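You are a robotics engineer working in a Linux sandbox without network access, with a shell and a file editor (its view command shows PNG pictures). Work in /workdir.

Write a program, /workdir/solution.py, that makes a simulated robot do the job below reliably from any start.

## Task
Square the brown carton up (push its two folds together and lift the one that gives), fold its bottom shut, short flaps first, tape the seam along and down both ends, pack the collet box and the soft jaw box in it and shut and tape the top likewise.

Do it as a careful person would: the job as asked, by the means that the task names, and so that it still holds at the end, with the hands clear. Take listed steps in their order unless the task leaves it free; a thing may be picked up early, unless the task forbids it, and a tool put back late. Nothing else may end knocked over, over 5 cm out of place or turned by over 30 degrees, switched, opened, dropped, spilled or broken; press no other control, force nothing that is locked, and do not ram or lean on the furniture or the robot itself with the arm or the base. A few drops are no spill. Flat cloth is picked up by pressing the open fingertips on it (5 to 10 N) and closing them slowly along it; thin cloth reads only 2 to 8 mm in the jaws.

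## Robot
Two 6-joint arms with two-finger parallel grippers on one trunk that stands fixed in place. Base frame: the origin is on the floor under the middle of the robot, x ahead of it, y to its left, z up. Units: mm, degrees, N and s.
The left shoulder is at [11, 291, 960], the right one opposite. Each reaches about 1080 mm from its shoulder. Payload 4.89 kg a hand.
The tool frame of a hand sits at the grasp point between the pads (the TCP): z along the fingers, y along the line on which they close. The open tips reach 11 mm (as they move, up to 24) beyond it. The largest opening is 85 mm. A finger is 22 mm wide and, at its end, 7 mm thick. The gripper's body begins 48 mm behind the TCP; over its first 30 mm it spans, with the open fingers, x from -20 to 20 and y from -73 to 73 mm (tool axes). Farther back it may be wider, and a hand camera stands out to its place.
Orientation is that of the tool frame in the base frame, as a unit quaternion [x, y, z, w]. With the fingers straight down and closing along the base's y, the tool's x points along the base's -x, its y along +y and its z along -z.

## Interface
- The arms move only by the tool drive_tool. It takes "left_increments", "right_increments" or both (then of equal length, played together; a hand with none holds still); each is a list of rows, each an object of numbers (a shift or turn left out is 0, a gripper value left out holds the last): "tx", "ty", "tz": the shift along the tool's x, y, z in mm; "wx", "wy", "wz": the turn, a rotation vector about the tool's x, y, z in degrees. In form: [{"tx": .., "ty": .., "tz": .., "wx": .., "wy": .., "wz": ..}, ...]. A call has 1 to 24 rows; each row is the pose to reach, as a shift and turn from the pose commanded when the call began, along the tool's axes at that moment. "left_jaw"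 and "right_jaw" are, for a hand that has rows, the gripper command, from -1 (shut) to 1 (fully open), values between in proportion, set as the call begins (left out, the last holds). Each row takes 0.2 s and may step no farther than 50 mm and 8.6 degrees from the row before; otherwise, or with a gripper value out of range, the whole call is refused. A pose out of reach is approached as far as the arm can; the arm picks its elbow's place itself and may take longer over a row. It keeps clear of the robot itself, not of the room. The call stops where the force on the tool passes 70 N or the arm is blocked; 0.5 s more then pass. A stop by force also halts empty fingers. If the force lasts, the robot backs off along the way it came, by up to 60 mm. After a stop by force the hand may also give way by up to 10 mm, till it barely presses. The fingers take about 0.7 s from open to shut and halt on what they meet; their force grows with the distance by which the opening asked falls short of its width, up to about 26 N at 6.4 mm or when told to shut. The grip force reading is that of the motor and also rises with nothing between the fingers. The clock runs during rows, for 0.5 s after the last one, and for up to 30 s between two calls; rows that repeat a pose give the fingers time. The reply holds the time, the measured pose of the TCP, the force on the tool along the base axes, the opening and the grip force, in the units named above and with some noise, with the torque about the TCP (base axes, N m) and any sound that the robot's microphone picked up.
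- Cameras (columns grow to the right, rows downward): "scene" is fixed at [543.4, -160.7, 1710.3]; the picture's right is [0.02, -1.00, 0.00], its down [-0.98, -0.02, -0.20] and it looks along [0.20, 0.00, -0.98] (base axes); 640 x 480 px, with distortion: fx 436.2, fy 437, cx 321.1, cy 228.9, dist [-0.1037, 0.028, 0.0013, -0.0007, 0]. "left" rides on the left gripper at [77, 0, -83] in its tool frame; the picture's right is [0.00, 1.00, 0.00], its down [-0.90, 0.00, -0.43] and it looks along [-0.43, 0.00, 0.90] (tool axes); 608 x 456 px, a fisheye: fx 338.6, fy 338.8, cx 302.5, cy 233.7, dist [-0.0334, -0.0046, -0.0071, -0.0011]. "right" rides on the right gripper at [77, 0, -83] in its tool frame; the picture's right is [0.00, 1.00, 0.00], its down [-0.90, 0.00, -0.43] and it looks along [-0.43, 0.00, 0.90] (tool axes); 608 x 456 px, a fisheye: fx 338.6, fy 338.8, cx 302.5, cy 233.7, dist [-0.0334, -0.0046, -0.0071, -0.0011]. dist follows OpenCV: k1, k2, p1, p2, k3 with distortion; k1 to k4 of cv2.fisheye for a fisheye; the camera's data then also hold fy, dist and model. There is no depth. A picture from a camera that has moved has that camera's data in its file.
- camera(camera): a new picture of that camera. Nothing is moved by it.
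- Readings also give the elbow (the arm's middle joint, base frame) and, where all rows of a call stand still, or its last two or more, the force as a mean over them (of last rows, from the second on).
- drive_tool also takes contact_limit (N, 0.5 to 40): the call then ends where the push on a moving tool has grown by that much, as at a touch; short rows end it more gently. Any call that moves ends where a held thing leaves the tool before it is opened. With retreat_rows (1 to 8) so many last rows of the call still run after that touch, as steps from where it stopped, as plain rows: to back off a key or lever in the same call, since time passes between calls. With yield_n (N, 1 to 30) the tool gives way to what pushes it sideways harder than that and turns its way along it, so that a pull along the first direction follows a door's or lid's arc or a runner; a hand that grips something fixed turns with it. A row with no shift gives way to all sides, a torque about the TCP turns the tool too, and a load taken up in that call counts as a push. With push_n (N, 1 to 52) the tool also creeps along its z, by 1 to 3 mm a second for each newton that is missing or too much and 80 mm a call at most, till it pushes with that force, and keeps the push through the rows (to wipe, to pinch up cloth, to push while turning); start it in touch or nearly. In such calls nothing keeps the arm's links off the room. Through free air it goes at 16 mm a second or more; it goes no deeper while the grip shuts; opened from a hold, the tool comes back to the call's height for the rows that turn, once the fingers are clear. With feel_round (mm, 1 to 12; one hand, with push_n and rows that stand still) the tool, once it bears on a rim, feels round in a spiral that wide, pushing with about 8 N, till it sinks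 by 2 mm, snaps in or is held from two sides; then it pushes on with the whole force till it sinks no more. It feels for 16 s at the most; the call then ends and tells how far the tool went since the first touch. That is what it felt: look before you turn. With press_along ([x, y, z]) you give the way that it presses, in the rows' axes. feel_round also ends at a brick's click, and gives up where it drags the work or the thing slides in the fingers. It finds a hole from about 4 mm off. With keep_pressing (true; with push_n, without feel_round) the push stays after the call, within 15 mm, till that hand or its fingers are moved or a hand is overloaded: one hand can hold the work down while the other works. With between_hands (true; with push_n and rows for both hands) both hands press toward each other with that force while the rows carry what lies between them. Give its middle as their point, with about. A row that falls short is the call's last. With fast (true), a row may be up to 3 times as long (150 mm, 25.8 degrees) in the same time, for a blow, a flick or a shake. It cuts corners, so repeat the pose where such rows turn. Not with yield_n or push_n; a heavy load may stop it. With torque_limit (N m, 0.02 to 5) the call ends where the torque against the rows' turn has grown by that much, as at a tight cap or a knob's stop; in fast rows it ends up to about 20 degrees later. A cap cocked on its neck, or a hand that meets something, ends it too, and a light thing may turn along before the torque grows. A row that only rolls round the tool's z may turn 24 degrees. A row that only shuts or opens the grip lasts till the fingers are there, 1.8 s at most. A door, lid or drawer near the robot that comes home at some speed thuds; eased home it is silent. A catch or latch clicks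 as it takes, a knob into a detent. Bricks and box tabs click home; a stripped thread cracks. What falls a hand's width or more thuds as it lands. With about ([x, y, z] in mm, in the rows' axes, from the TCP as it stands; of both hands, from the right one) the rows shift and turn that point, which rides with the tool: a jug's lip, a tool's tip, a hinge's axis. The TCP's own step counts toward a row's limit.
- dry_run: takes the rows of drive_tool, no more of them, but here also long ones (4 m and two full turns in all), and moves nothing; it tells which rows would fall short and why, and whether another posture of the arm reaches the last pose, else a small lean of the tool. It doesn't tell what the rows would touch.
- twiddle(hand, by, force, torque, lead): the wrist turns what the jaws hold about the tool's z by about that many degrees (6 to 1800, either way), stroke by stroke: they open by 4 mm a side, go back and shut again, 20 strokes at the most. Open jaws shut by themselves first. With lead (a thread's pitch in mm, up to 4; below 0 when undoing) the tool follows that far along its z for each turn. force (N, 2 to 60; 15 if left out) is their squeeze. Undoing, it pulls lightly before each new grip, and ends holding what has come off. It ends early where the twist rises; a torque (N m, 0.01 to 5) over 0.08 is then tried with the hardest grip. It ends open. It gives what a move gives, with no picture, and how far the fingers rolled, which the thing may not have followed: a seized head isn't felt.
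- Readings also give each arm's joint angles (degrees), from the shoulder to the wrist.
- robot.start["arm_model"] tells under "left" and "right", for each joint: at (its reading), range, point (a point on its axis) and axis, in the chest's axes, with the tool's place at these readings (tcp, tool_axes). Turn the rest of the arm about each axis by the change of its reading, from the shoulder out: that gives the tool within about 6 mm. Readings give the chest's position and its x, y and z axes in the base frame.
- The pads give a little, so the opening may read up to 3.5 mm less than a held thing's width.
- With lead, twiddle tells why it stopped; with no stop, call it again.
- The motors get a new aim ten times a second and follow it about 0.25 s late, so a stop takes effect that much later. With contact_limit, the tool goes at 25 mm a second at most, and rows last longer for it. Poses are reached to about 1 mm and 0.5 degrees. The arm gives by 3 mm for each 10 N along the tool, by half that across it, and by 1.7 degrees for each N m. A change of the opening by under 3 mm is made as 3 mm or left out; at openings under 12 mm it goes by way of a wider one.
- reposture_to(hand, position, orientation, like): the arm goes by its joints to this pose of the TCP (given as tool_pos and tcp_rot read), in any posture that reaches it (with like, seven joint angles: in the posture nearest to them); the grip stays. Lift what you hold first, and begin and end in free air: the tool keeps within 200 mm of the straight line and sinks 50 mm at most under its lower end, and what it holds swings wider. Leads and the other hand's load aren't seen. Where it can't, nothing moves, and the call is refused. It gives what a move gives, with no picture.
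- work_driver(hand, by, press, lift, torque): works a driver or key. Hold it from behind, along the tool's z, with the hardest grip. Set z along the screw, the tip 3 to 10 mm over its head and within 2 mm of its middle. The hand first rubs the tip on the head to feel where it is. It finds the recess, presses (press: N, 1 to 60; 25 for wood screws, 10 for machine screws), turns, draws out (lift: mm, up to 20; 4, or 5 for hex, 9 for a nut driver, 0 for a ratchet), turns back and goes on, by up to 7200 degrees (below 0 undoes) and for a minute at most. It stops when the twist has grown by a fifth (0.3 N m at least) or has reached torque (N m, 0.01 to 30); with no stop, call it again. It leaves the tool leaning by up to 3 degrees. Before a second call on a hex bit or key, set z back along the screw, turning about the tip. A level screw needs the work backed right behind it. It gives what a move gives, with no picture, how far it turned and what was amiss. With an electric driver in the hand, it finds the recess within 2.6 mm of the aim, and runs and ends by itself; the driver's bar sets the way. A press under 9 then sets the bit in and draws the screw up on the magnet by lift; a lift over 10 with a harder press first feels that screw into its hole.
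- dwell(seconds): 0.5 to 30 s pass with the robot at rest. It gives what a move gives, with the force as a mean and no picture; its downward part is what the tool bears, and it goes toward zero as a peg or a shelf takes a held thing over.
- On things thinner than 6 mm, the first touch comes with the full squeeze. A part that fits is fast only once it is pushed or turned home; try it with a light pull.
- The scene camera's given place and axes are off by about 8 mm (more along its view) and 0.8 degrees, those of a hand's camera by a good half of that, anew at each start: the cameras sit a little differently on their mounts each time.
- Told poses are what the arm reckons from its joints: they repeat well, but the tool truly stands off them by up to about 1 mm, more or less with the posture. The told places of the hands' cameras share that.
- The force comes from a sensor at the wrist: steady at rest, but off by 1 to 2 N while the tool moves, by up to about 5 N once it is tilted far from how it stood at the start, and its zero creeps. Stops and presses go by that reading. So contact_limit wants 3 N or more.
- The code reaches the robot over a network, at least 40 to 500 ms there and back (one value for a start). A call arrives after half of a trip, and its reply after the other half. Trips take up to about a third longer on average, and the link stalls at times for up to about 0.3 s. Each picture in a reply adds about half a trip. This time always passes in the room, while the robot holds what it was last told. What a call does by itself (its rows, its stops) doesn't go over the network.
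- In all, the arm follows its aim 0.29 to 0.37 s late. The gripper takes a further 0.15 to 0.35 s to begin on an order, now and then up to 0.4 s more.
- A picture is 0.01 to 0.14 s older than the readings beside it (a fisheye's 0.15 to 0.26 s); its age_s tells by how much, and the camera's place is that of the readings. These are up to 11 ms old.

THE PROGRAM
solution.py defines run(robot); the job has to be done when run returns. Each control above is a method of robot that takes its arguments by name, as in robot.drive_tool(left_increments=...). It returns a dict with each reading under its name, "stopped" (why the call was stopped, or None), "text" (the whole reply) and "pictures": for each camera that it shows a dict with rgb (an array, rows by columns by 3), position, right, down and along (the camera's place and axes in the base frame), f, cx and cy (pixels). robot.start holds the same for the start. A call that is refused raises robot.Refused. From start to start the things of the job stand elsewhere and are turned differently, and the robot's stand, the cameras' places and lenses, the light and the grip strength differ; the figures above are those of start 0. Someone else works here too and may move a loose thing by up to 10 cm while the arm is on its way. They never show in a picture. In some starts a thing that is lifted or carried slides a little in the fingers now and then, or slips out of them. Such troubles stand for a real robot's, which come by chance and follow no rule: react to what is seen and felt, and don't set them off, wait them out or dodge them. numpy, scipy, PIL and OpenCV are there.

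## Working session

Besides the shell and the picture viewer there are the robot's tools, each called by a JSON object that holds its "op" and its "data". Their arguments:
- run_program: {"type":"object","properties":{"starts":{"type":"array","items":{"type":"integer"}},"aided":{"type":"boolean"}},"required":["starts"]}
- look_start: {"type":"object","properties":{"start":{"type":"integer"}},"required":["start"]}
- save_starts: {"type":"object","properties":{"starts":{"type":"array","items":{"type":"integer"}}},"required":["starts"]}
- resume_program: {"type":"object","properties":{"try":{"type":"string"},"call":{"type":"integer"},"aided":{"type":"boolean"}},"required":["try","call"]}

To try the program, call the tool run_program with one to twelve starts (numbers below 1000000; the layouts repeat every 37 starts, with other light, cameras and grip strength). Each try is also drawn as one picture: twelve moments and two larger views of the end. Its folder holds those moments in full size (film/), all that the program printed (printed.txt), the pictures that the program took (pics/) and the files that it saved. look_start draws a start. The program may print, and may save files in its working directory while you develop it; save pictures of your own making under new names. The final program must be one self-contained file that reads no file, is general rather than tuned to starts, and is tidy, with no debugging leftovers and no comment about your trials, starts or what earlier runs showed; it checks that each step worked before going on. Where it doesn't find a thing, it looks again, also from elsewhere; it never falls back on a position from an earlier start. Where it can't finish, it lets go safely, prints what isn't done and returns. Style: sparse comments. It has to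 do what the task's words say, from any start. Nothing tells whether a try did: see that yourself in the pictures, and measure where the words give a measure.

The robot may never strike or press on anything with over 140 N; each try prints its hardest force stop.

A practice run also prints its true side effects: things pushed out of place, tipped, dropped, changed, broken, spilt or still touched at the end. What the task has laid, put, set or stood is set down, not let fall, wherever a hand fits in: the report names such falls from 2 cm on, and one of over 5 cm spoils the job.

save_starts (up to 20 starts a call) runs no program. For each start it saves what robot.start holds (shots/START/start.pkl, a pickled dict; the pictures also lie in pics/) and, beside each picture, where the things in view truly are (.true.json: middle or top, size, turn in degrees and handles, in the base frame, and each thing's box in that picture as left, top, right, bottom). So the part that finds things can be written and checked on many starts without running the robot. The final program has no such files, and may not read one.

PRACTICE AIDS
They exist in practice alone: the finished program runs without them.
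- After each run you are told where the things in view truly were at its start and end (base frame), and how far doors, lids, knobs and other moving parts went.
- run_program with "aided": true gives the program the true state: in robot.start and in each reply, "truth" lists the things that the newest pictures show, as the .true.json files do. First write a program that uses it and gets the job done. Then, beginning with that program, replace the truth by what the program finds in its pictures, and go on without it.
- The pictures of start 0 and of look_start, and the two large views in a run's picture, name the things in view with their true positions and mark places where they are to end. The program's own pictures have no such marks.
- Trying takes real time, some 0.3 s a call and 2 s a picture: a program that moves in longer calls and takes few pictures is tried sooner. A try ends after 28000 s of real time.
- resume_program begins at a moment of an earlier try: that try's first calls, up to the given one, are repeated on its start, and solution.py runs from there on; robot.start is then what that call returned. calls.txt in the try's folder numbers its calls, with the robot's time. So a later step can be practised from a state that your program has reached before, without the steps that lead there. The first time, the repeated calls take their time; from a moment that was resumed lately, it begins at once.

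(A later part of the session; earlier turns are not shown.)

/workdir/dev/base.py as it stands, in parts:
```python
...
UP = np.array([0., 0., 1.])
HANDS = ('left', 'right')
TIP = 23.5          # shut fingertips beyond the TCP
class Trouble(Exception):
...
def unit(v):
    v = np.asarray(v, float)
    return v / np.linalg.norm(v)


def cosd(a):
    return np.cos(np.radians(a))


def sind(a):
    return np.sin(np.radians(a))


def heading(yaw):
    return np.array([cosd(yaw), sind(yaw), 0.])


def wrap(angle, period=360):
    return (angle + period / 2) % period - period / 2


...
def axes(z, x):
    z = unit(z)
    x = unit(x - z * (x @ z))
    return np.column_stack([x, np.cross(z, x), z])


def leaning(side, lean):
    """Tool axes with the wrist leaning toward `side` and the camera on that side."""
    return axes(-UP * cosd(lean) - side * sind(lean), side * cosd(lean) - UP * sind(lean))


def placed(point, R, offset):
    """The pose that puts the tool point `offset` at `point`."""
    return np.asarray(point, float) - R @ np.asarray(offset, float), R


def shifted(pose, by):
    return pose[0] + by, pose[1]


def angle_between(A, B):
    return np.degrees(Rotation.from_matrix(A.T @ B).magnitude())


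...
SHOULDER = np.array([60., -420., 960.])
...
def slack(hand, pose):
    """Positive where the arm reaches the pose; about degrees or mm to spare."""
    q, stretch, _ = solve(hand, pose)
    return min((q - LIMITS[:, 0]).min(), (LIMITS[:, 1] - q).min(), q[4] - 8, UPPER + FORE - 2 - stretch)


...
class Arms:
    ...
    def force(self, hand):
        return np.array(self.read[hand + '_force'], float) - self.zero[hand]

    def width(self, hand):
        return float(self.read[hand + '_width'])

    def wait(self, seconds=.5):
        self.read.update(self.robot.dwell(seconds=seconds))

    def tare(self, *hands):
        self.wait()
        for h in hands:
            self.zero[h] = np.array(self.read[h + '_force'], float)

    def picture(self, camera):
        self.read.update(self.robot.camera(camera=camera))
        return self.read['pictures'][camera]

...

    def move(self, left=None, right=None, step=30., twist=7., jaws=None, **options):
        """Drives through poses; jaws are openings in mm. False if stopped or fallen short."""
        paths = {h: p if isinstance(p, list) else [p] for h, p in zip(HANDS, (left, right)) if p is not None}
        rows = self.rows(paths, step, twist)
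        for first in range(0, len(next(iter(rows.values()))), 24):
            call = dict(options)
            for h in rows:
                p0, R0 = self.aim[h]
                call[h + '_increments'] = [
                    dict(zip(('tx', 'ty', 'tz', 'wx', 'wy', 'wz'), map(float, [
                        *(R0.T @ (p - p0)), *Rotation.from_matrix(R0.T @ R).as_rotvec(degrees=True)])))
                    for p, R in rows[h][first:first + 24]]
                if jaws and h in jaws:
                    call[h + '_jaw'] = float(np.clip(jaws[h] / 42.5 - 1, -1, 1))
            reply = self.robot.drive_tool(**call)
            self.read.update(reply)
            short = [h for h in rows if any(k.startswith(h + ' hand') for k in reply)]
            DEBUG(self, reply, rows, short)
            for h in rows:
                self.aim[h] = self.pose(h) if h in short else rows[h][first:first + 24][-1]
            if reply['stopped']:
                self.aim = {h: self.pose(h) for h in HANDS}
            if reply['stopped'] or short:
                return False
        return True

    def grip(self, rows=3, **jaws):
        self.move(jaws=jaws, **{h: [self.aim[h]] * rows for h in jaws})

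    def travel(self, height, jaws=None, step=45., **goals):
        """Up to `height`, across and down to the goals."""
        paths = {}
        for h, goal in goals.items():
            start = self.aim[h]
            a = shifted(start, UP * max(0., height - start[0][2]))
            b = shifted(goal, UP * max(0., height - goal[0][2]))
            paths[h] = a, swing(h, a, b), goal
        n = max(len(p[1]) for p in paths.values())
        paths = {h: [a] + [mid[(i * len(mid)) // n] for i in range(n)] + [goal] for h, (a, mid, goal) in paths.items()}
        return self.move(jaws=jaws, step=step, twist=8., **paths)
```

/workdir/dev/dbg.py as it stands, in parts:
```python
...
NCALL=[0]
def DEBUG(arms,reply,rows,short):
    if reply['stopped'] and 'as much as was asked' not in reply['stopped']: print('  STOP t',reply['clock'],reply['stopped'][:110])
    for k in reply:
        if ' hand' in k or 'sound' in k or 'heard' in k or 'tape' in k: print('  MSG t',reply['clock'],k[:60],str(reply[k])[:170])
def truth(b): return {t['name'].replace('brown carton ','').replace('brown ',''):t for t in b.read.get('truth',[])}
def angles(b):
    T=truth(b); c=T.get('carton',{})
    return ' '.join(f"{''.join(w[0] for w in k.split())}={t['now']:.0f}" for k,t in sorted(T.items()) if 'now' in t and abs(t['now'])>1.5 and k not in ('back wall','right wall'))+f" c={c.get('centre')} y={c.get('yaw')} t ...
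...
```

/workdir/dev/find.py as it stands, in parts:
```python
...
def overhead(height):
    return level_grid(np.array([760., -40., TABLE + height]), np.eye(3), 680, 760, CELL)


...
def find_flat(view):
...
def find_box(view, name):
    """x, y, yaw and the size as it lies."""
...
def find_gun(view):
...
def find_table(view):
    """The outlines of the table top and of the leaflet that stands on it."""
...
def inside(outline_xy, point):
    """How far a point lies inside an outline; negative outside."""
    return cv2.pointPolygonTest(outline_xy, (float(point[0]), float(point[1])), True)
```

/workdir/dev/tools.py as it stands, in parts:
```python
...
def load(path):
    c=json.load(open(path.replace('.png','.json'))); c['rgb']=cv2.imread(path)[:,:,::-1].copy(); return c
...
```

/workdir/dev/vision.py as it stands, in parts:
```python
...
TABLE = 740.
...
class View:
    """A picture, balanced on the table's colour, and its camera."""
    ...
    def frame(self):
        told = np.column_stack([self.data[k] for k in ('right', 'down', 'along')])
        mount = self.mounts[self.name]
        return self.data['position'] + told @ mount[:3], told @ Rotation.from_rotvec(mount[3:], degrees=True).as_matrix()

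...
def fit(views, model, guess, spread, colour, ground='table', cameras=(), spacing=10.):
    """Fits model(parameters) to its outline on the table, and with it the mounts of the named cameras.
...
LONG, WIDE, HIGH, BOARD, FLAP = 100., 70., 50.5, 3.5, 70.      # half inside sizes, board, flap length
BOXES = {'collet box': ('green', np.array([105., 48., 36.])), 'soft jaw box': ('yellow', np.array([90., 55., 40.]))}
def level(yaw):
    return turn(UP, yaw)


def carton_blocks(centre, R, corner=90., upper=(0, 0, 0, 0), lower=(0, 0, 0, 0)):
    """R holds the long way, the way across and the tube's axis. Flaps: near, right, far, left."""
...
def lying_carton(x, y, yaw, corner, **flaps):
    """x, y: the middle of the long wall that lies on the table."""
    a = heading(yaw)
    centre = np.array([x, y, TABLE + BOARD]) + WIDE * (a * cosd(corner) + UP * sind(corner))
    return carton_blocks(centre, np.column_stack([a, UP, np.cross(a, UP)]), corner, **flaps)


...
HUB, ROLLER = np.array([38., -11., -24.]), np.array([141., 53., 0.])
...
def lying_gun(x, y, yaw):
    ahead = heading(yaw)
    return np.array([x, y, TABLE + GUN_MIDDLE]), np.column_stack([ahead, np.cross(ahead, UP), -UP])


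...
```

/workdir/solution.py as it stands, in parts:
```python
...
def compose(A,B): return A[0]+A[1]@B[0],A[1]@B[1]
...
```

```bash
cd /workdir/dev; python3 - <<'E'
s=open('base.py').read()
s=s.replace('''def angle_between''','''def compose(A, B):
    return A[0] + A[1] @ B[0], A[1] @ B[1]


def inverse(A):
    return -A[1].T @ A[0], A[1].T


def backed(pose, by):
    return pose[0] - pose[1][:, 2] * by, pose[1]


def angle_between''')
a=s.index("    def move(self"); b=s.index("    def grip(self")
s=s[:a]+'''    def move(self, left=None, right=None, step=30., twist=7., jaws=None, **options):
        """Drives through poses; jaws are openings in mm. False if a touch or a loss ended it."""
        paths = {h: p if isinstance(p, list) else [p] for h, p in zip(HANDS, (left, right)) if p is not None}
        rows = self.rows(paths, step, twist)
        for first in range(0, len(next(iter(rows.values()))), 24):
            call = dict(options)
            for h in rows:
                p0, R0 = self.aim[h]
                call[h + '_increments'] = [
                    dict(zip(('tx', 'ty', 'tz', 'wx', 'wy', 'wz'), map(float, [
                        *(R0.T @ (p - p0)), *Rotation.from_matrix(R0.T @ R).as_rotvec(degrees=True)])))
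                    for p, R in rows[h][first:first + 24]]
                if jaws and h in jaws:
                    call[h + '_jaw'] = float(np.clip(jaws[h] / 42.5 - 1, -1, 1))
            reply = self.robot.drive_tool(**call)
            self.read.update(reply)
            DEBUG(self, reply)
            self.aim.update({h: rows[h][first:first + 24][-1] for h in rows})
            if reply['stopped']:
                self.settle(*HANDS)
                if 'as much as was asked' in reply['stopped'] or 'left the tool' in reply['stopped']:
                    return False
                raise Trouble('a move was stopped')
            for h in rows:
                if any(key.startswith(h + ' hand') for key in reply):
                    miss = np.linalg.norm(self.pose(h)[0] - self.aim[h][0]) + angle_between(self.pose(h)[1], self.aim[h][1])
                    self.settle(h)
                    if miss > 10:
                        raise Trouble(f'the {h} arm fell short')
        return True

    def settle(self, *hands):
        self.aim.update({h: self.pose(h) for h in hands})

    def reach(self, left=None, right=None, **options):
        """A move that is seen through when something leaves a hand on the way."""
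        if not self.move(left, right, **options):
            self.move(*[p[-1] if isinstance(p, list) else p for p in (left, right)], **options)

'''+s[b:]
s=s.replace("        self.move(jaws=jaws, **{h: [self.aim[h]] * rows for h in jaws})","        self.reach(jaws=jaws, **{h: [self.aim[h]] * rows for h in jaws})")
s=s.replace('''        for h, goal in goals.items():
            start''','''        self.settle(*goals)
        for h, goal in goals.items():
            start''')
open('base.py','w').write(s)
s=open('dbg.py').read()
s=s.replace("def DEBUG(arms,reply,rows,short):","def DEBUG(arms,reply):")
s=s.replace("if ' hand' in k or 'sound' in k or 'heard' in k or 'tape' in k: print(","if (' hand' in k and not k.startswith('stopped')) or ('heard' in k and reply[k]!='rip'): print(")
s=s.replace("print('  STOP t',reply['clock'],reply['stopped'][:110])","print('  STOP t',reply['clock'],reply['stopped'][:90])")
open('dbg.py','w').write(s)
E
cat > poses.py <<'E'


# ---------------------------------------------------------------- poses of the hands

WORK_YAW, TURN_YAW = -45., -72.         # how the carton lies for folding and taping, and for turning
BEST_SPOT = np.array([690., -40.])      # where both arms have most room
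SIDES = {'left': -1, 'right': 1}
ON_FLAPS, ON_BOTTOM, ON_SIDE = HIGH + FLAP, HIGH + 2.5, WIDE + BOARD      # heights of the carton's middle
CLEAR = TABLE + 240


def upright(point, yaw):
    return np.asarray(point, float), leaning(heading(yaw), 0)


HOME = {'left': upright([430, 480, 1050], 180), 'right': upright([430, -520, 1050], 180)}


def above(hand, spot, yaw, height):
    """A reachable pose from which the hand's camera, standing toward `yaw`, looks at the spot."""
    spot = np.array([spot[0], spot[1], 0.])
    toward = unit(SHOULDER * [1, SIDES[hand], 0] - spot)
    for back in range(0, 500, 20):
        pose = upright(spot + toward * back + heading(yaw) * 45 + UP * (TABLE + height), yaw)
        if slack(hand, pose) > 8:
            return pose


def pinch(centre, yaw, swung, gap):
    """Both hands with their fingertips on the end walls, swung about the long axis from overhead."""
    a = heading(yaw)
    e = UP * cosd(swung) + heading(yaw + 90) * sind(swung)
    return {h: placed(centre + s * a * (LONG + gap), axes(-s * a * cosd(50) - e * sind(50), s * a * sind(50) - e * cosd(50)),
                      [-11, 0, 19]) for h, s in SIDES.items()}


def on_flap(hinge, out, fold, R, radius=52., gap=0., face=1):
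    """Shut fingertips on the outer (face 1) or inner (-1) face of a flap folded inward by `fold`."""
    along, normal = UP * cosd(fold) - out * sind(fold), (out * cosd(fold) + UP * sind(fold)) * face
    corner = 11 * abs(R[:, 0] @ normal) + 7 * abs(R[:, 1] @ normal)
    return placed(hinge + along * radius + normal * (BOARD / 2 + corner + gap), R, [0, 0, TIP])


def paths(steps):
    return {h: [step[h] for step in steps] for h in steps[0]}


def handle_grip(along, lean):
    """The hand's pose in the gun's frame."""
    ahead, _, down = np.eye(3)
    return np.array([along, 18., 1.]), axes(down * cosd(lean) + ahead * sind(lean), ahead)


def gun_upright(roller, way, angle):
    """The gun with its roller at a point, travelling along `way`, the handle raised from it by `angle`."""
    ahead, axle = -(way * cosd(angle) + UP * sind(angle)), np.cross(way, UP)
    return placed(roller, np.column_stack([ahead, np.cross(axle, ahead), axle]), ROLLER)
E
cat > job.py <<'E'


# ---------------------------------------------------------------- the job

class Job:
    def __init__(self, robot):
        self.arms = Arms(robot)
        self.mounts = {camera: np.zeros(6) for camera in ('scene',) + HANDS}
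        self.table = self.leaflet = self.spot = None
        self.boxes, self.packed = {}, []
        self.gun = self.gun_home = self.gun_grip = None
        self.xy, self.yaw, self.corner, self.height = None, 0., 2., None
        self.upper, self.lower = np.zeros(4), np.zeros(4)

    # ------------------------------------------------------------ looking

    def view(self, camera):
        return View(camera, self.arms.picture(camera), self.mounts)

    def view_from(self, hand, pose, height=CLEAR - 30):
        self.arms.travel(height, jaws={hand: 85}, **{hand: pose})
        self.arms.wait()
        return self.view(hand)

    def go_home(self, *hands):
        away = [h for h in hands if np.linalg.norm(self.arms.aim[h][0] - HOME[h][0]) > 10]
        if away:
            self.arms.travel(CLEAR, jaws={h: 85 for h in away}, **{h: HOME[h] for h in away})

    def search(self, finder, what, hands):
        """Looks from above, then with the hands from several places."""
        self.go_home(*hands)
        found = finder(self.view('scene'))
        for hand in hands:
            spots = ((950, -400), (900, -150), (700, -250)) if hand == 'right' else ((600, 250), (550, 0), (750, 50))
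            for spot in spots:
                if found is None:
                    self.go_home(*(h for h in HANDS if h != hand))
                    found = finder(self.view_from(hand, above(hand, spot, 200, 330)))
        if found is None:
            raise Trouble(f'the {what} is not in sight')
        return found

    def calibrate(self):
        """Finds the cameras' true mounts from views of the flat carton."""
        self.go_home(*HANDS)
        for _ in range(3):
            guess = self.search(find_flat, 'carton', HANDS)
            middle = guess[:2] + heading(guess[2])[:2] * WIDE
            views = []
            for hand, yaws in (('left', (135, 225, 315)), ('right', (225, 135, 45))):
                views += [self.view_from(hand, above(hand, middle, yaw, 190)) for yaw in yaws]
                self.go_home(hand)
            views.append(self.view('scene'))
            pose, agree, against = fit(views, flat_carton, guess, [50, 50, 20], 'brown', cameras=tuple(self.mounts))
            LOG(self, 'calibrate', pose, agree, against)
            if agree > 300 and against < .06:
                self.xy, self.yaw = pose[:2], pose[2]
                return views[-1]
            self.mounts.update({camera: np.zeros(6) for camera in self.mounts})
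        raise Trouble('the views of the carton disagree')

    def survey(self):
        scene = self.calibrate()
        outlines = find_table(scene)
        self.table, self.leaflet = outlines or self.search(find_table, 'table', HANDS)
        for name in BOXES:
            self.boxes[name] = find_box(scene, name) or self.search(lambda v: find_box(v, name), name, HANDS)
        self.gun = find_gun(scene)
        if self.gun is None:
            self.gun = self.search(find_gun, 'tape gun', ('right',))
        self.go_home(*HANDS)
        self.spot = self.work_spot()
        LOG(self, 'survey', self.spot, self.gun)

    def from_leaflet(self, point):
        return 1e3 if self.leaflet is None else -inside(self.leaflet, point)

    def work_spot(self):
        a, v = level(WORK_YAW)[:2, :2].T
        gun = np.array([compose(lying_gun(*self.gun), (np.array([x, y, 0.]), np.eye(3)))[0][:2]
                        for x, y in ((-150, 8), (-80, 8), (0, -50), (38, -64), (76, -50), (141, 40))])

        def cost(p):
            beside = (gun - p)[np.abs((gun - p) @ v) < 140] @ a
            lacks = (150 - inside(self.table, p), 240 - self.from_leaflet(p), 300 - beside.min(initial=1e3))
            return np.linalg.norm(p - BEST_SPOT) + np.maximum(lacks, 0) @ [12, 6, 6]
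        return min((BEST_SPOT + a * i + v * j for i in range(-160, 61, 10) for j in range(-200, 101, 5)), key=cost)

    # ------------------------------------------------------------ the boxes

    def see_box(self, name):
        for attempt in range(3):
            found = find_box(self.view_from('left', above('left', self.boxes[name][0], 225 - 45 * attempt, 170)), name)
            if found:
                self.boxes[name] = found
                return
            self.boxes[name] = self.search(lambda v: find_box(v, name), name, HANDS)
        raise Trouble(f'the {name} is not seen from near')

    def take_box(self, name):
        """Lifts a box by its middle, a little off the table. Returns the hand's pose where it took it."""
        arms = self.arms
        for _ in range(4):
            self.see_box(name)
            (x, y, yaw), size = self.boxes[name]
            grips = [upright(np.array([x, y, TABLE + size[2] - 3]) - heading(way) * 8, way) for way in (yaw, yaw + 180)]
            grip = max(grips, key=lambda g: min(slack('left', g), 25) + min(self.from_leaflet(g[0] + g[1][:, 0] * 100), 50))
            arms.travel(TABLE + 110, jaws={'left': size[1] + 16}, left=backed(grip, 40))
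            if arms.move(left=grip, step=10, contact_limit=6):
                arms.grip(5, left=0)
                arms.move(left=backed(grip, 60), step=15)
                if abs(arms.width('left') - size[1] + 1.5) < 5:
                    return grip
                arms.move(left=grip, step=6, contact_limit=5)
                arms.grip(left=85)
            arms.reach(left=backed(grip, 90))
        raise Trouble(f'the {name} could not be taken')

    def set_down(self, hand, pose, opening):
        """Lowers what the hand holds till it bears, lets go and backs off."""
        arms = self.arms
        arms.move(step=4, contact_limit=4, **{hand: shifted(pose, -UP * 8)})
        arms.grip(4, **{hand: opening})

    def in_the_way(self, point):
        a, v = level(WORK_YAW)[:2, :2].T
        d = point - self.spot
        start, goal = self.xy + heading(self.yaw)[:2] * WIDE, self.spot + a * WIDE
        swept = min(np.linalg.norm(point - start - (goal - start) * s) for s in np.linspace(0, 1, 8))
        return np.linalg.norm(d) < 290 or (-385 < d @ a < 0 and abs(d @ v) < 145) or swept < 270

    def park_boxes(self):
        """Sets aside the boxes that lie where the carton or the hands will be."""
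        a, v = level(WORK_YAW)[:2, :2].T
        for _ in range(5):
            name = next((n for n in BOXES if self.in_the_way(self.boxes[n][0][:2])), None)
            if name is None:
                return
            others = [pose[:2] for n, (pose, _) in self.boxes.items() if n != name]
            spots = [self.spot + a * i + v * j for i in range(-520, -150, 15) for j in range(-150, 330, 15)]
            spots = [p for p in spots if inside(self.table, p) > 75 and self.from_leaflet(p) > 110
                     and not any(self.in_the_way(p + d) for d in (a * 15, -v * 15, v * 15))
                     and all(np.linalg.norm(p - q) > 135 for q in others)
                     and slack('left', upright([*p, TABLE + 40], 180)) > 8]
            if not spots:
                raise Trouble('there is no room to set the boxes aside')
            grip = self.take_box(name)
            (*xy, yaw), size = self.boxes[name]
            spot = min(spots, key=lambda p: np.linalg.norm(p - xy))
            way = WORK_YAW - 90
            down = upright([*(spot - heading(way)[:2] * 8), grip[0][2]], way)
            if self.arms.travel(grip[0][2] + 60, left=backed(down, 12)):
                self.set_down('left', down, size[1] + 16)
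            self.arms.reach(left=backed(self.arms.aim['left'], 70))
            self.boxes[name] = np.array([*spot, way]), size
            self.see_box(name)
            LOG(self, 'parked', name, self.boxes[name][0], spot)
        raise Trouble('the boxes stay in the way')

    # ------------------------------------------------------------ the flat carton

    def see_flat(self):
        for attempt in range(3):
            middle = self.xy + heading(self.yaw)[:2] * WIDE
            found = find_flat(self.view_from('right', above('right', middle, 225 - 45 * attempt, 230)))
            if found is not None:
                self.xy, self.yaw = found[:2], found[2]
                return
            found = self.search(find_flat, 'carton', HANDS)
            self.xy, self.yaw = found[:2], found[2]
        raise Trouble('the flat carton is not seen from near')

    def slide_flat(self):
        """Drags the flat carton to the work spot under the right fingertips."""
        arms = self.arms
        self.go_home('left')
        for _ in range(5):
            self.see_flat()
            spin = wrap(WORK_YAW - self.yaw)
            LOG(self, 'flat', self.xy, self.yaw)
            if np.linalg.norm(self.xy - self.spot) < 15 and abs(spin) < 5:
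                return
            spin = np.clip(spin, -90, 90)
            start, goal = self.xy + heading(self.yaw)[:2] * WIDE, self.spot + heading(WORK_YAW)[:2] * WIDE
            way = min((self.yaw + 90 * k for k in (1, 3)), key=lambda w: abs(wrap(w + spin / 2 - 190)))
            arms.travel(TABLE + 110, jaws={'right': 85}, right=upright([*start, TABLE + 40], way))
            arms.move(right=upright([*start, TABLE + 12], way), step=4, contact_limit=4)
            z = arms.aim['right'][0][2] - 3
            arms.move(right=[upright([*(start + (goal - start) * s), z], way + spin * t)
                             for s, t in ((0, 0), (.7, .2), (1, .6), (1, 1))], step=15, twist=4)
            SAY(self, 'dragged')
            arms.reach(right=backed(arms.aim['right'], 60))
        raise Trouble('the flat carton does not come to the work spot')

    def make_room(self):
        self.park_boxes()
        self.slide_flat()

    # ------------------------------------------------------------ the opened carton

    def centre(self):
        return np.array([*self.xy, TABLE + self.height])

    def carton_model(self, p):
        if self.height == ON_SIDE:
            middle = p[:2] - heading(p[2])[:2] * WIDE * cosd(p[3])
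            return lying_carton(*middle, *p[2:4], upper=p[4:], lower=self.lower)
        return carton_blocks(np.array([p[0], p[1], TABLE + self.height]), level(p[2]), p[3], p[4:], self.lower)

    def end_views(self, hands):
        top = TABLE + (2 * ON_SIDE if self.height == ON_SIDE else self.height + ON_FLAPS)
        a = heading(self.yaw)
        poses = {h: (np.array([*self.xy, top + 45]) + SIDES[h] * a * 175, leaning(SIDES[h] * a, 12)) for h in hands}
        self.arms.travel(top + 45, jaws={h: 85 for h in hands}, **poses)
        self.arms.wait()
        return [self.view(h) for h in hands]

    def see_carton(self, hands=HANDS):
        for attempt in range(3):
            views = self.end_views(hands)
            guess, spread = np.array([*self.xy, self.yaw, self.corner, *self.upper]), [40, 40, 15, 8, 12, 12, 12, 12]
            enough = 30 * len(views)
            p, agree, against = fit(views, self.carton_model, guess, spread, 'brown')
            if agree < enough or against > .15:
                tries = [fit(views, self.carton_model, guess + [i, j, 0, 0, 0, 0, 0, 0], spread, 'brown', spacing=20.)
                         for i in range(-80, 81, 40) for j in range(-80, 81, 40)]
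                p = max(tries, key=lambda t: t[1] * (1 - t[2]))[0]
                p, agree, against = fit(views, self.carton_model, [*p[:3], *guess[3:]], spread, 'brown')
            LOG(self, 'carton', p, agree, against)
            if agree >= enough and against <= .25:
                moved = np.linalg.norm(p[:2] - self.xy)
                self.xy, self.yaw, self.corner, self.upper = p[:2], p[2], p[3], p[4:]
                if moved < 60:
                    return views
        raise Trouble('the carton is not where it was left')

    def square(self):
        arms = self.arms
        foot, a = np.array([*self.xy, TABLE]), heading(self.yaw)

        def left(s, h, lean=0.):
            return placed(foot + a * s + UP * (h + 22 * sind(lean)), leaning(-a, lean), [-11, 0, TIP])

        def right(s, h):
            return placed(foot + a * s + UP * h, leaning(a, 0), [-11, 0, TIP])

        def on_arc(angle, squeeze=0.):
            radius = np.interp(angle, (45, 73), (140, 126))
            return right(99 + radius * cosd(angle) - squeeze, radius * sind(angle) - 8 * max(cosd(angle), 0))

        arms.travel(TABLE + 150, jaws={'left': 0, 'right': 0}, left=left(-111, 18), right=right(251, 18))
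        if not arms.move(left=left(-111, 3), right=right(251, 2), step=4, contact_limit=5):
            raise Trouble('a fingertip met something beside the carton')
        arms.move(left=[left(-104, 3)] + [left(-86, 3)] * 2, right=[right(243, 2)] + [right(225, 2)] * 2, step=5)
        SAY(self, 'squeezed')
        lift = ((6, 14, 0), (9, 12, 0), (13, 8, 0), (20, 4, 0), (30, 2, 0), (40, 0, 10), (50, 0, 25), (60, 0, 40),
                (70, 0, 50), (80, 0, 50), (90, 0, 50), (105, 0, 50), (120, 0, 50))
        for part in (lift[:2], lift[2:5], lift[5:9], lift[9:]):
            arms.move(left=[left(-LONG + squeeze, 3, lean) for _, squeeze, lean in part],
                      right=[on_arc(angle, squeeze) for angle, squeeze, _ in part], step=7)
            SAY(self, part[-1][0])
        arms.move(right=on_arc(125), step=6)
        SAY(self, 125)
        arms.move(left=[left(-130, 3, 50), left(-220, 30, 50)], right=[on_arc(128)] * 2, step=12)
        SAY(self, 'leftoff')
        arms.move(right=shifted(on_arc(135), -a * 12 - UP * 22), step=3, contact_limit=6)
        SAY(self, 'over')
        arms.wait(2.)
        SAY(self, 'held')
        arms.move(right=[on_arc(angle) for angle in (125, 110, 95)] + [right(150, 130), right(160, 190)], step=12)
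        SAY(self, 'released')
        self.height, self.corner = ON_SIDE, 87.
        self.see_carton()

    def handle(self, yaw, turning):
        """Takes the carton between the hands, turns its near side up if asked, and sets it on the work spot."""
        arms = self.arms
        swung = -55. if turning else -15.
        start, first = self.centre(), self.yaw
        arms.travel(start[2] + 110, jaws={h: 60 for h in HANDS}, **pinch(start, first, swung, 45))
        arms.tare(*HANDS)
        arms.move(step=8, **paths([pinch(start, first, swung, gap) for gap in (8, 3, -2, -2)]))
        SAY(self, 'pinched')
        height = self.height
        if turning:
            height = ON_SIDE if height != ON_SIDE else ON_BOTTOM if self.lower.any() else ON_FLAPS
        goal = np.array([*self.spot, TABLE + height])
        top = TABLE + (155 if turning else height + 12)
        steps = [pinch(np.array([*(self.xy + (self.spot - self.xy) * s), top]), first + (yaw - first) * s,
                       swung + 90 * s * turning, -2) for s in np.linspace(0, 1, 16 if turning else 6)]
        swung += 90 * turning
        held = arms.move(step=14, twist=6, **paths(steps + [pinch(goal + UP * 8, yaw, swung, -2)]))
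        SAY(self, 'carried')
        arms.move(step=4, **pinch(goal - UP, yaw, swung, -2))
        SAY(self, 'down')
        arms.reach(step=8, **paths([pinch(goal, yaw, swung, gap) for gap in (6, 45)]))
        if turning and height == ON_SIDE:
            self.upper, self.lower = self.lower, self.upper
        self.xy, self.yaw, self.height = self.spot, yaw, height
        self.see_carton()

    def stand_up(self):
        self.handle(TURN_YAW, False)
        self.handle(TURN_YAW, True)
        self.handle(WORK_YAW, False)

    def turn_over(self):
        self.handle(TURN_YAW, False)
        self.handle(TURN_YAW, True)
        self.handle(TURN_YAW, True)
        self.handle(WORK_YAW, False)

    # ------------------------------------------------------------ the flaps

    def at_short_flaps(self, fold, gap=0.):
        a, lean = heading(self.yaw), np.interp(fold, (110, 165), (25, 10))
        return {h: on_flap(self.centre() + s * a * (LONG + BOARD / 2) + UP * (HIGH - 3.5), s * a, fold,
                           leaning(s * a, lean), gap=gap) for h, s in SIDES.items()}

    def at_long_flaps(self, fold, gap=0., radius=52., face=1):
        a, v = heading(self.yaw), heading(self.yaw + 90)
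        return {h: on_flap(self.centre() - s * v * (WIDE + BOARD / 2) + UP * (HIGH + .5), -s * v, fold,
                           leaning(s * a, 30), radius, gap, face) for h, s in SIDES.items()}

    def fold_short_flaps(self, most):
        """Folds them past level, so that they stay down."""
        arms = self.arms
        arms.travel(self.centre()[2] + ON_FLAPS + 45, jaws={h: 0 for h in HANDS}, **self.at_short_flaps(0, 25))
        arms.move(step=9, **paths([self.at_short_flaps(fold) for fold in range(0, most + 1, 10)]))
        SAY(self, 'short')
        arms.move(step=15, **paths([self.at_short_flaps(fold) for fold in range(most - 20, 59, -20)]
                                   + [self.at_short_flaps(60, 40)]))
        SAY(self, 'short off')

    def fold_long_flaps(self):
        arms = self.arms
        arms.travel(self.centre()[2] + ON_FLAPS + 45, jaws={h: 0 for h in HANDS}, **self.at_long_flaps(0, 20))
        done = arms.move(step=6, contact_limit=22, **paths([self.at_long_flaps(fold) for fold in range(0, 91, 10)]))
        SAY(self, f'long {done}')
        arms.move(step=15, **paths([self.at_long_flaps(fold) for fold in (70, 50, 30)] + [self.at_long_flaps(30, 30)]))
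        SAY(self, 'long off')
        return done

    def fold_bottom(self):
        self.fold_short_flaps(160)
        self.upper = np.array([0, 86, 0, 86.])
        self.see_carton()
        self.fold_long_flaps()
        self.upper = np.array([44, 87, 44, 87.])
        self.see_carton()
E
cat > tail.py <<'E'

def LOG(job,tag,*a):
    T=truth(job.arms); extra=''
    if tag in('carton',):
        w=[T.get(k,{}).get('centre') for k in ('left wall','right wall')]; c=T.get('carton',{})
        extra=f"| true {(np.array(w[0])+w[1])[:2]/2 if None not in w else ''} {angles(job.arms)}"
    print(tag,f"t{job.arms.read['clock']:.0f}",*[np.round(x,2) if isinstance(x,float) else x for x in a],extra)
def SAY(job,tag):
    b=job.arms; M=level(job.yaw).T
    print(' ',tag,f"t{b.read['clock']:.0f}",'L',M@b.force('left'),'R',M@b.force('right'),angles(b))
class Counted:
    def __init__(s,r,n): s.r=r; s.n=n; s.start=r.start; s.Refused=r.Refused
    def __getattr__(s,k):
        f=getattr(s.r,k)
        def g(**kw):
            s.n+=1; return f(**kw)
        return g
def run(robot):
    import pickle,traceback
    robot=Counted(robot,0); job=Job(robot); first=0
    if RESUME:
        st=pickle.load(open(RESUME,'rb')); first=st.pop('step'); robot.n=st.pop('calls'); job.arms.aim=st.pop('aim'); job.__dict__.update(st)
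    for i,step in list(enumerate(PLAN))[first:LAST]:
        st={k:v for k,v in job.__dict__.items() if k!='arms'}; st.update(step=i,calls=robot.n,aim=job.arms.aim)
        pickle.dump(st,open(f's{i}.pkl','wb')); print('==',i,step,'call',robot.n)
        try: getattr(job,step)()
        except Trouble as e: print('TROUBLE',e); break
    else:
        st={k:v for k,v in job.__dict__.items() if k!='arms'}; st.update(step=i+1,calls=robot.n,aim=job.arms.aim)
        pickle.dump(st,open(f's{i+1}.pkl','wb')); print('== end call',robot.n)
E
cat > mk.sh <<'E'
#!/bin/bash
# usage: mk.sh LAST [run-prefix step]
cd /workdir/dev
R=None; if [ -n "$2" ]; then R="'$(ls -d /workdir/runs/$2*)/s$3.pkl'"; python3 -c "import pickle;print('call',pickle.load(open($R,'rb'))['calls'])"; fi
(cat base.py vision.py find.py poses.py job.py dbg.py tail.py; cat plan.py; echo "RESUME=$R; LAST=$1") > ../solution.py; python3 -c "import ast;ast.parse(open('/workdir/solution.py').read())"
E
echo "PLAN=['survey','make_room','square','stand_up','fold_bottom','tape','turn_over','pack','fold_top','tape','finish']" > plan.py; ./mk.sh 5
```

```text
(no output)
```

{"op": "run_program", "data": {"starts": [21], "aided": true}}

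```text
start 21: the program ran to its end; ended at 306 s after 147 calls; force stops 1, the hardest at 94 N; side effects: spares carton back bottom is still touched; spares carton front bottom is still touched; picture: runs/027_start21/film.png
truly, at the start (base frame, mm): brown carton middle [736.0, -145.0, 742.0], turned -18.0 degrees; collet box middle [632.0, 62.0, 758.0], turned 97.0 degrees; brown carton inside top [723.0, -188.0, 813.0], turned -18.0 degrees; soft jaw box middle [789.0, 63.0, 760.0], turned 143.0 degrees; brown carton left top flap middle [733.0, -58.0, 748.0], turned to 0.0 degrees (shut 90.0, open 0.0); brown carton left bottom flap middle [683.0, -215.0, 748.0], turned to 0.0 degrees (shut 90.0, open 0.0); brown carton front top flap middle [763.0, -63.0, 742.0], turned to 0.0 degrees (shut 90.0, open 0.0); brown carton front bottom flap middle [710.0, -228.0, 742.0], turned to 0.0 degrees (shut 90.0, open 0.0); brown carton left wall middle [708.0, -136.0, 748.0], turned to 2.0 degrees (shut 90.0, open 0.0); leaflet middle [1026.0, 110.0, 873.0], turned -34.0 degrees; brown carton back bottom flap middle [843.0, -270.0, 751.0], turned to 0.0 degrees (shut 90.0, open 0.0); brown carton back top flap middle [896.0, -106.0, 751.0], turned to 0.0 degrees (shut 90.0, open 0.0); brown carton back wall middle [870.0, -188.0, 751.0], turned to 178.0 degrees (shut 90.0, open 0.0)
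truly, at the end (base frame, mm): brown carton middle [628.0, -100.0, 861.0], turned -44.0 degrees; collet box middle [623.0, 247.0, 758.0], turned -135.0 degrees; brown carton inside top [677.0, -48.0, 906.0], turned -44.0 degrees; soft jaw box middle [740.0, 321.0, 760.0], turned -135.0 degrees; brown carton front bottom flap middle [636.0, -91.0, 945.0], turned to 20.9 degrees (shut 90.0, open 0.0); brown carton back bottom flap middle [717.0, -8.0, 944.0], turned to 26.6 degrees (shut 90.0, open 0.0); brown carton left bottom flap middle [630.0, -2.0, 913.0], turned to 82.3 degrees (shut 90.0, open 0.0); brown carton right bottom flap middle [726.0, -94.0, 910.0], turned to 86.4 degrees (shut 90.0, open 0.0); brown carton back wall middle [728.0, 3.0, 861.0], turned to 90.5 degrees (shut 90.0, open 0.0); brown carton left wall middle [604.0, 22.0, 861.0], turned to 89.5 degrees (shut 90.0, open 0.0); brown carton right wall middle [751.0, -119.0, 861.0], turned to 89.5 degrees (shut 90.0, open 0.0); brown carton front top flap middle [627.0, -101.0, 775.0], turned to -2.1 degrees (shut 90.0, open 0.0); brown carton back top flap middle [726.0, 1.0, 775.0], turned to 3.4 degrees (shut 90.0, open 0.0); brown carton right top flap middle [751.0, -119.0, 779.0], turned to -0.0 degrees (shut 90.0, open 0.0); brown carton left top flap middle [604.0, 22.0, 779.0], turned to 0.0 degrees (shut 90.0, open 0.0); leaflet middle [1027.0, 114.0, 873.0], turned -35.0 degrees
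truly, parts that move: brown carton left top flap turns from 90 (shut) to 0 (open) degrees: 0 at the start, 0 to 0 on the way, 0 at the end; brown carton left bottom flap turns from 90 (shut) to 0 (open) degrees: 0 at the start, 0 to 154.4 on the way, 82.3 at the end; brown carton front top flap turns from 90 (shut) to 0 (open) degrees: 0 at the start, -2.1 to 0.3 on the way, -2.1 at the end; brown carton front bottom flap turns from 90 (shut) to 0 (open) degrees: 0 at the start, -1.1 to 20.9 on the way, 20.9 at the end; brown carton left wall turns from 90 (shut) to 0 (open) degrees: 2 at the start, 2 to 135 on the way, 89.5 at the end; brown carton back bottom flap turns from 90 (shut) to 0 (open) degrees: 0 at the start, -0.5 to 26.7 on the way, 26.6 at the end; brown carton back top flap turns from 90 (shut) to 0 (open) degrees: 0 at the start, -0.1 to 3.4 on the way, 3.4 at the end; brown carton back wall turns from 90 (shut) to 0 (open) degrees: 178 at the start, 45 to 178 on the way, 90.5 at the end
, 742] y=-42 t=0
  over t197 L [-1.2 -0.2  1.3] R [ 0.6 -0.   0.1] lw=95 c=[596, 4, 742] y=-42 t=0
  held t200 L [-1.3 -0.   1.4] R [ 0.5 -0.1  0. ] lw=95 c=[596, 4, 742] y=-42 t=0
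  released t205 L [-1.2 -0.   1.5] R [ 0.1  0.1 -0.1] lw=79 c=[596, 5, 742] y=-42 t=0
carton t209 [606.1  -4.5 -42.6  79.4   0.2   2.7   0.3  -0.2] 119 0.0 | true [605.5  -4.5] lw=79 c=None y=None t=None
carton t217 [604.8  -4.3 -42.6  79.3  -2.8   1.   -2.   -0.1] 136 0.05 | true [605.5  -4.5] lw=79 c=None y=None t=None
== 3 stand_up call 103
  pinched t225 L [-13.6  -2.9   1.9] R [12.5  2.5  0.1] lw=83 c=None y=None t=None
  carried t228 L [-11.6   5.9  -1.2] R [10.  -5.4  0.3] lw=87 c=None y=None t=None
  down t229 L [-11.9   5.7   2.3] R [10.5 -5.1  2.8] lw=87 c=None y=None t=None
  STOP t 230.3 stopped in row 4 (right hand): the held thing left the tool; the commanded pose is now the
carton t236 [675.4 -67.5 -71.9  79.4  -1.6   0.6  -0.9   0.4] 115 0.02 | true [676.  -67.5] lw=79 c=None y=None t=None
  pinched t245 L [-13.1  -0.4  -0.1] R [13.1  0.   0. ] lw=89 c=None y=None t=None
  carried t254 L [-14.7   0.6  -1.1] R [15.9  2.6 -0.8] lw=89 c=None y=None t=None
  down t256 L [-16.3  -0.1   4. ] R [13.3  3.7  5.2] lw=90 c=None y=None t=None
  STOP t 256.9 stopped in row 4 (right hand): the held thing left the tool; the commanded pose is now the
carton t263 [674.2 -58.1 -72.   87.7  -1.1  -1.2   0.5   0.5] 97 0.0 | true [673.5 -57.5] lw=90 c=[605, -79, 861] y=-72 t=90
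  pinched t271 L [-13.8  -0.8  -0.6] R [13.3  0.5 -0.4] lw=90 c=[606, -81, 862] y=-72 t=90
  carried t274 L [-11.4  -6.7  -0.7] R [13.4  6.6 -0.2] lw=90 c=[621, -109, 870] y=-45 t=90
  down t275 L [-9.8 -5.8  0.6] R [11.3  6.7  0.8] lw=90 c=[622, -110, 861] y=-45 t=90
carton t281 [672.3 -59.6 -45.   89.9   0.1  -3.2  -0.7   0.5] 93 0.02 | true [672.5 -58. ] lw=90 c=[621, -109, 861] y=-45 t=90
== 4 fold_bottom call 136
  short t292 L [ 3.6 -0.4  0.7] R [-3.3  1.7  3.4] lbf=154 lw=87 rbf=165 c=[615, -105, 862] y=-44 t=90
  short off t295 L [ 0.4 -0.5 -0.5] R [ 1.2  1.9 -1.6] lbf=80 lw=87 rbf=86 c=[616, -105, 861] y=-45 t=90
carton t297 [670.7 -56.8 -44.7  86.   -2.6  87.1  -0.1  87.3] 134 0.04 | true [669.  -56.5] lbf=80 lw=87 rbf=86 c=[616, -105, 861] y=-45 t=90
  long False t304 L [-1.   3.9  0.7] R [ 2.9 -3.1  0.4] bbf=24 fbf=14 lbf=81 lw=89 rbf=86 c=[623, -101, 861] y=-45 t=90
  STOP t 305.7 stopped in row 4 (right hand): the force on the tool passed its limit at 94 N (the reading
TROUBLE a move was stopped
```

```bash
cd /workdir; head -32 runs/027_start21/printed.txt | cut -c1-190
```

```text
== 0 survey call 0
calibrate t50 [ 737.2 -144.9  -18.1] 836 0.0 
survey t50 [672.3 -57.7] [1114.9 -393.6   53. ] 
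== 1 make_room call 24
  STOP t 74.1 stopped in row 12 (left hand): the held thing left the tool; the commanded pose is now the
parked t80 collet box [625.9 131.8 141.8] [622.8 246.4] 
parked t106 collet box [623.7 247.4  44.9] [622.8 246.4] 
parked t133 soft jaw box [741.  321.5  44.4] [739.5 320.6] 
flat t142 [ 737.  -145.4] -18.16 
  dragged t151 L [-0.3  0.1 -0.1] R [0.5 1.6 5.7] lw=2 c=[672, -70, 742] y=-38 t=0
flat t155 [673.4 -70. ] -38.42 
  dragged t161 L [0.2 0.2 0.1] R [0.9 1.  5.3] lw=2 c=[670, -62, 742] y=-42 t=0
flat t165 [670.1 -61.8] -42.06 
== 2 square call 82
  squeezed t177 L [-38.8  -0.1  10.4] R [36.2 -0.4  0.8] lw=4 c=[670, -63, 742] y=-42 t=0
  9 t178 L [-33.4  -0.2   8.3] R [33.4  0.2  2.2] lw=9 c=[670, -63, 742] y=-42 t=0
  30 t181 L [-10.6  -0.4   2.2] R [11.5 -0.7  2.5] lw=29 c=[670, -62, 742] y=-42 t=0
  70 t185 L [-3.5 -0.1 -0.4] R [2.9 0.2 0.4] lw=78 c=[669, -61, 750] y=-42 t=5
  120 t189 L [-11.1   0.2   0.7] R [ 9.9 -1.1  2. ] lw=126 c=[669, -60, 752] y=-41 t=6
  125 t190 L [-10.8   0.2  -0.1] R [10.7 -0.2  3.7] lw=135 c=[669, -60, 759] y=-42 t=10
  leftoff t193 L [-1.1  0.1  1.6] R [ 0.8 -0.2  1.4] lw=116 c=[644, -37, 742] y=-42 t=0
  over t197 L [-1.2 -0.2  1.3] R [ 0.6 -0.   0.1] lw=95 c=[596, 4, 742] y=-42 t=0
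  held t200 L [-1.3 -0.   1.4] R [ 0.5 -0.1  0. ] lw=95 c=[596, 4, 742] y=-42 t=0
  released t205 L [-1.2 -0.   1.5] R [ 0.1  0.1 -0.1] lw=79 c=[596, 5, 742] y=-42 t=0
carton t209 [606.1  -4.5 -42.6  79.4   0.2   2.7   0.3  -0.2] 119 0.0 | true [605.5  -4.5] lw=79 c=None y=None t=None
carton t217 [604.8  -4.3 -42.6  79.3  -2.8   1.   -2.   -0.1] 136 0.05 | true [605.5  -4.5] lw=79 c=None y=None t=None
== 3 stand_up call 103
  pinched t225 L [-13.6  -2.9   1.9] R [12.5  2.5  0.1] lw=83 c=None y=None t=None
  carried t228 L [-11.6   5.9  -1.2] R [10.  -5.4  0.3] lw=87 c=None y=None t=None
  down t229 L [-11.9   5.7   2.3] R [10.5 -5.1  2.8] lw=87 c=None y=None t=None
  STOP t 230.3 stopped in row 4 (right hand): the held thing left the tool; the commanded pose is now the
carton t236 [675.4 -67.5 -71.9  79.4  -1.6   0.6  -0.9   0.4] 115 0.02 | true [676.  -67.5] lw=79 c=None y=None t=None
```

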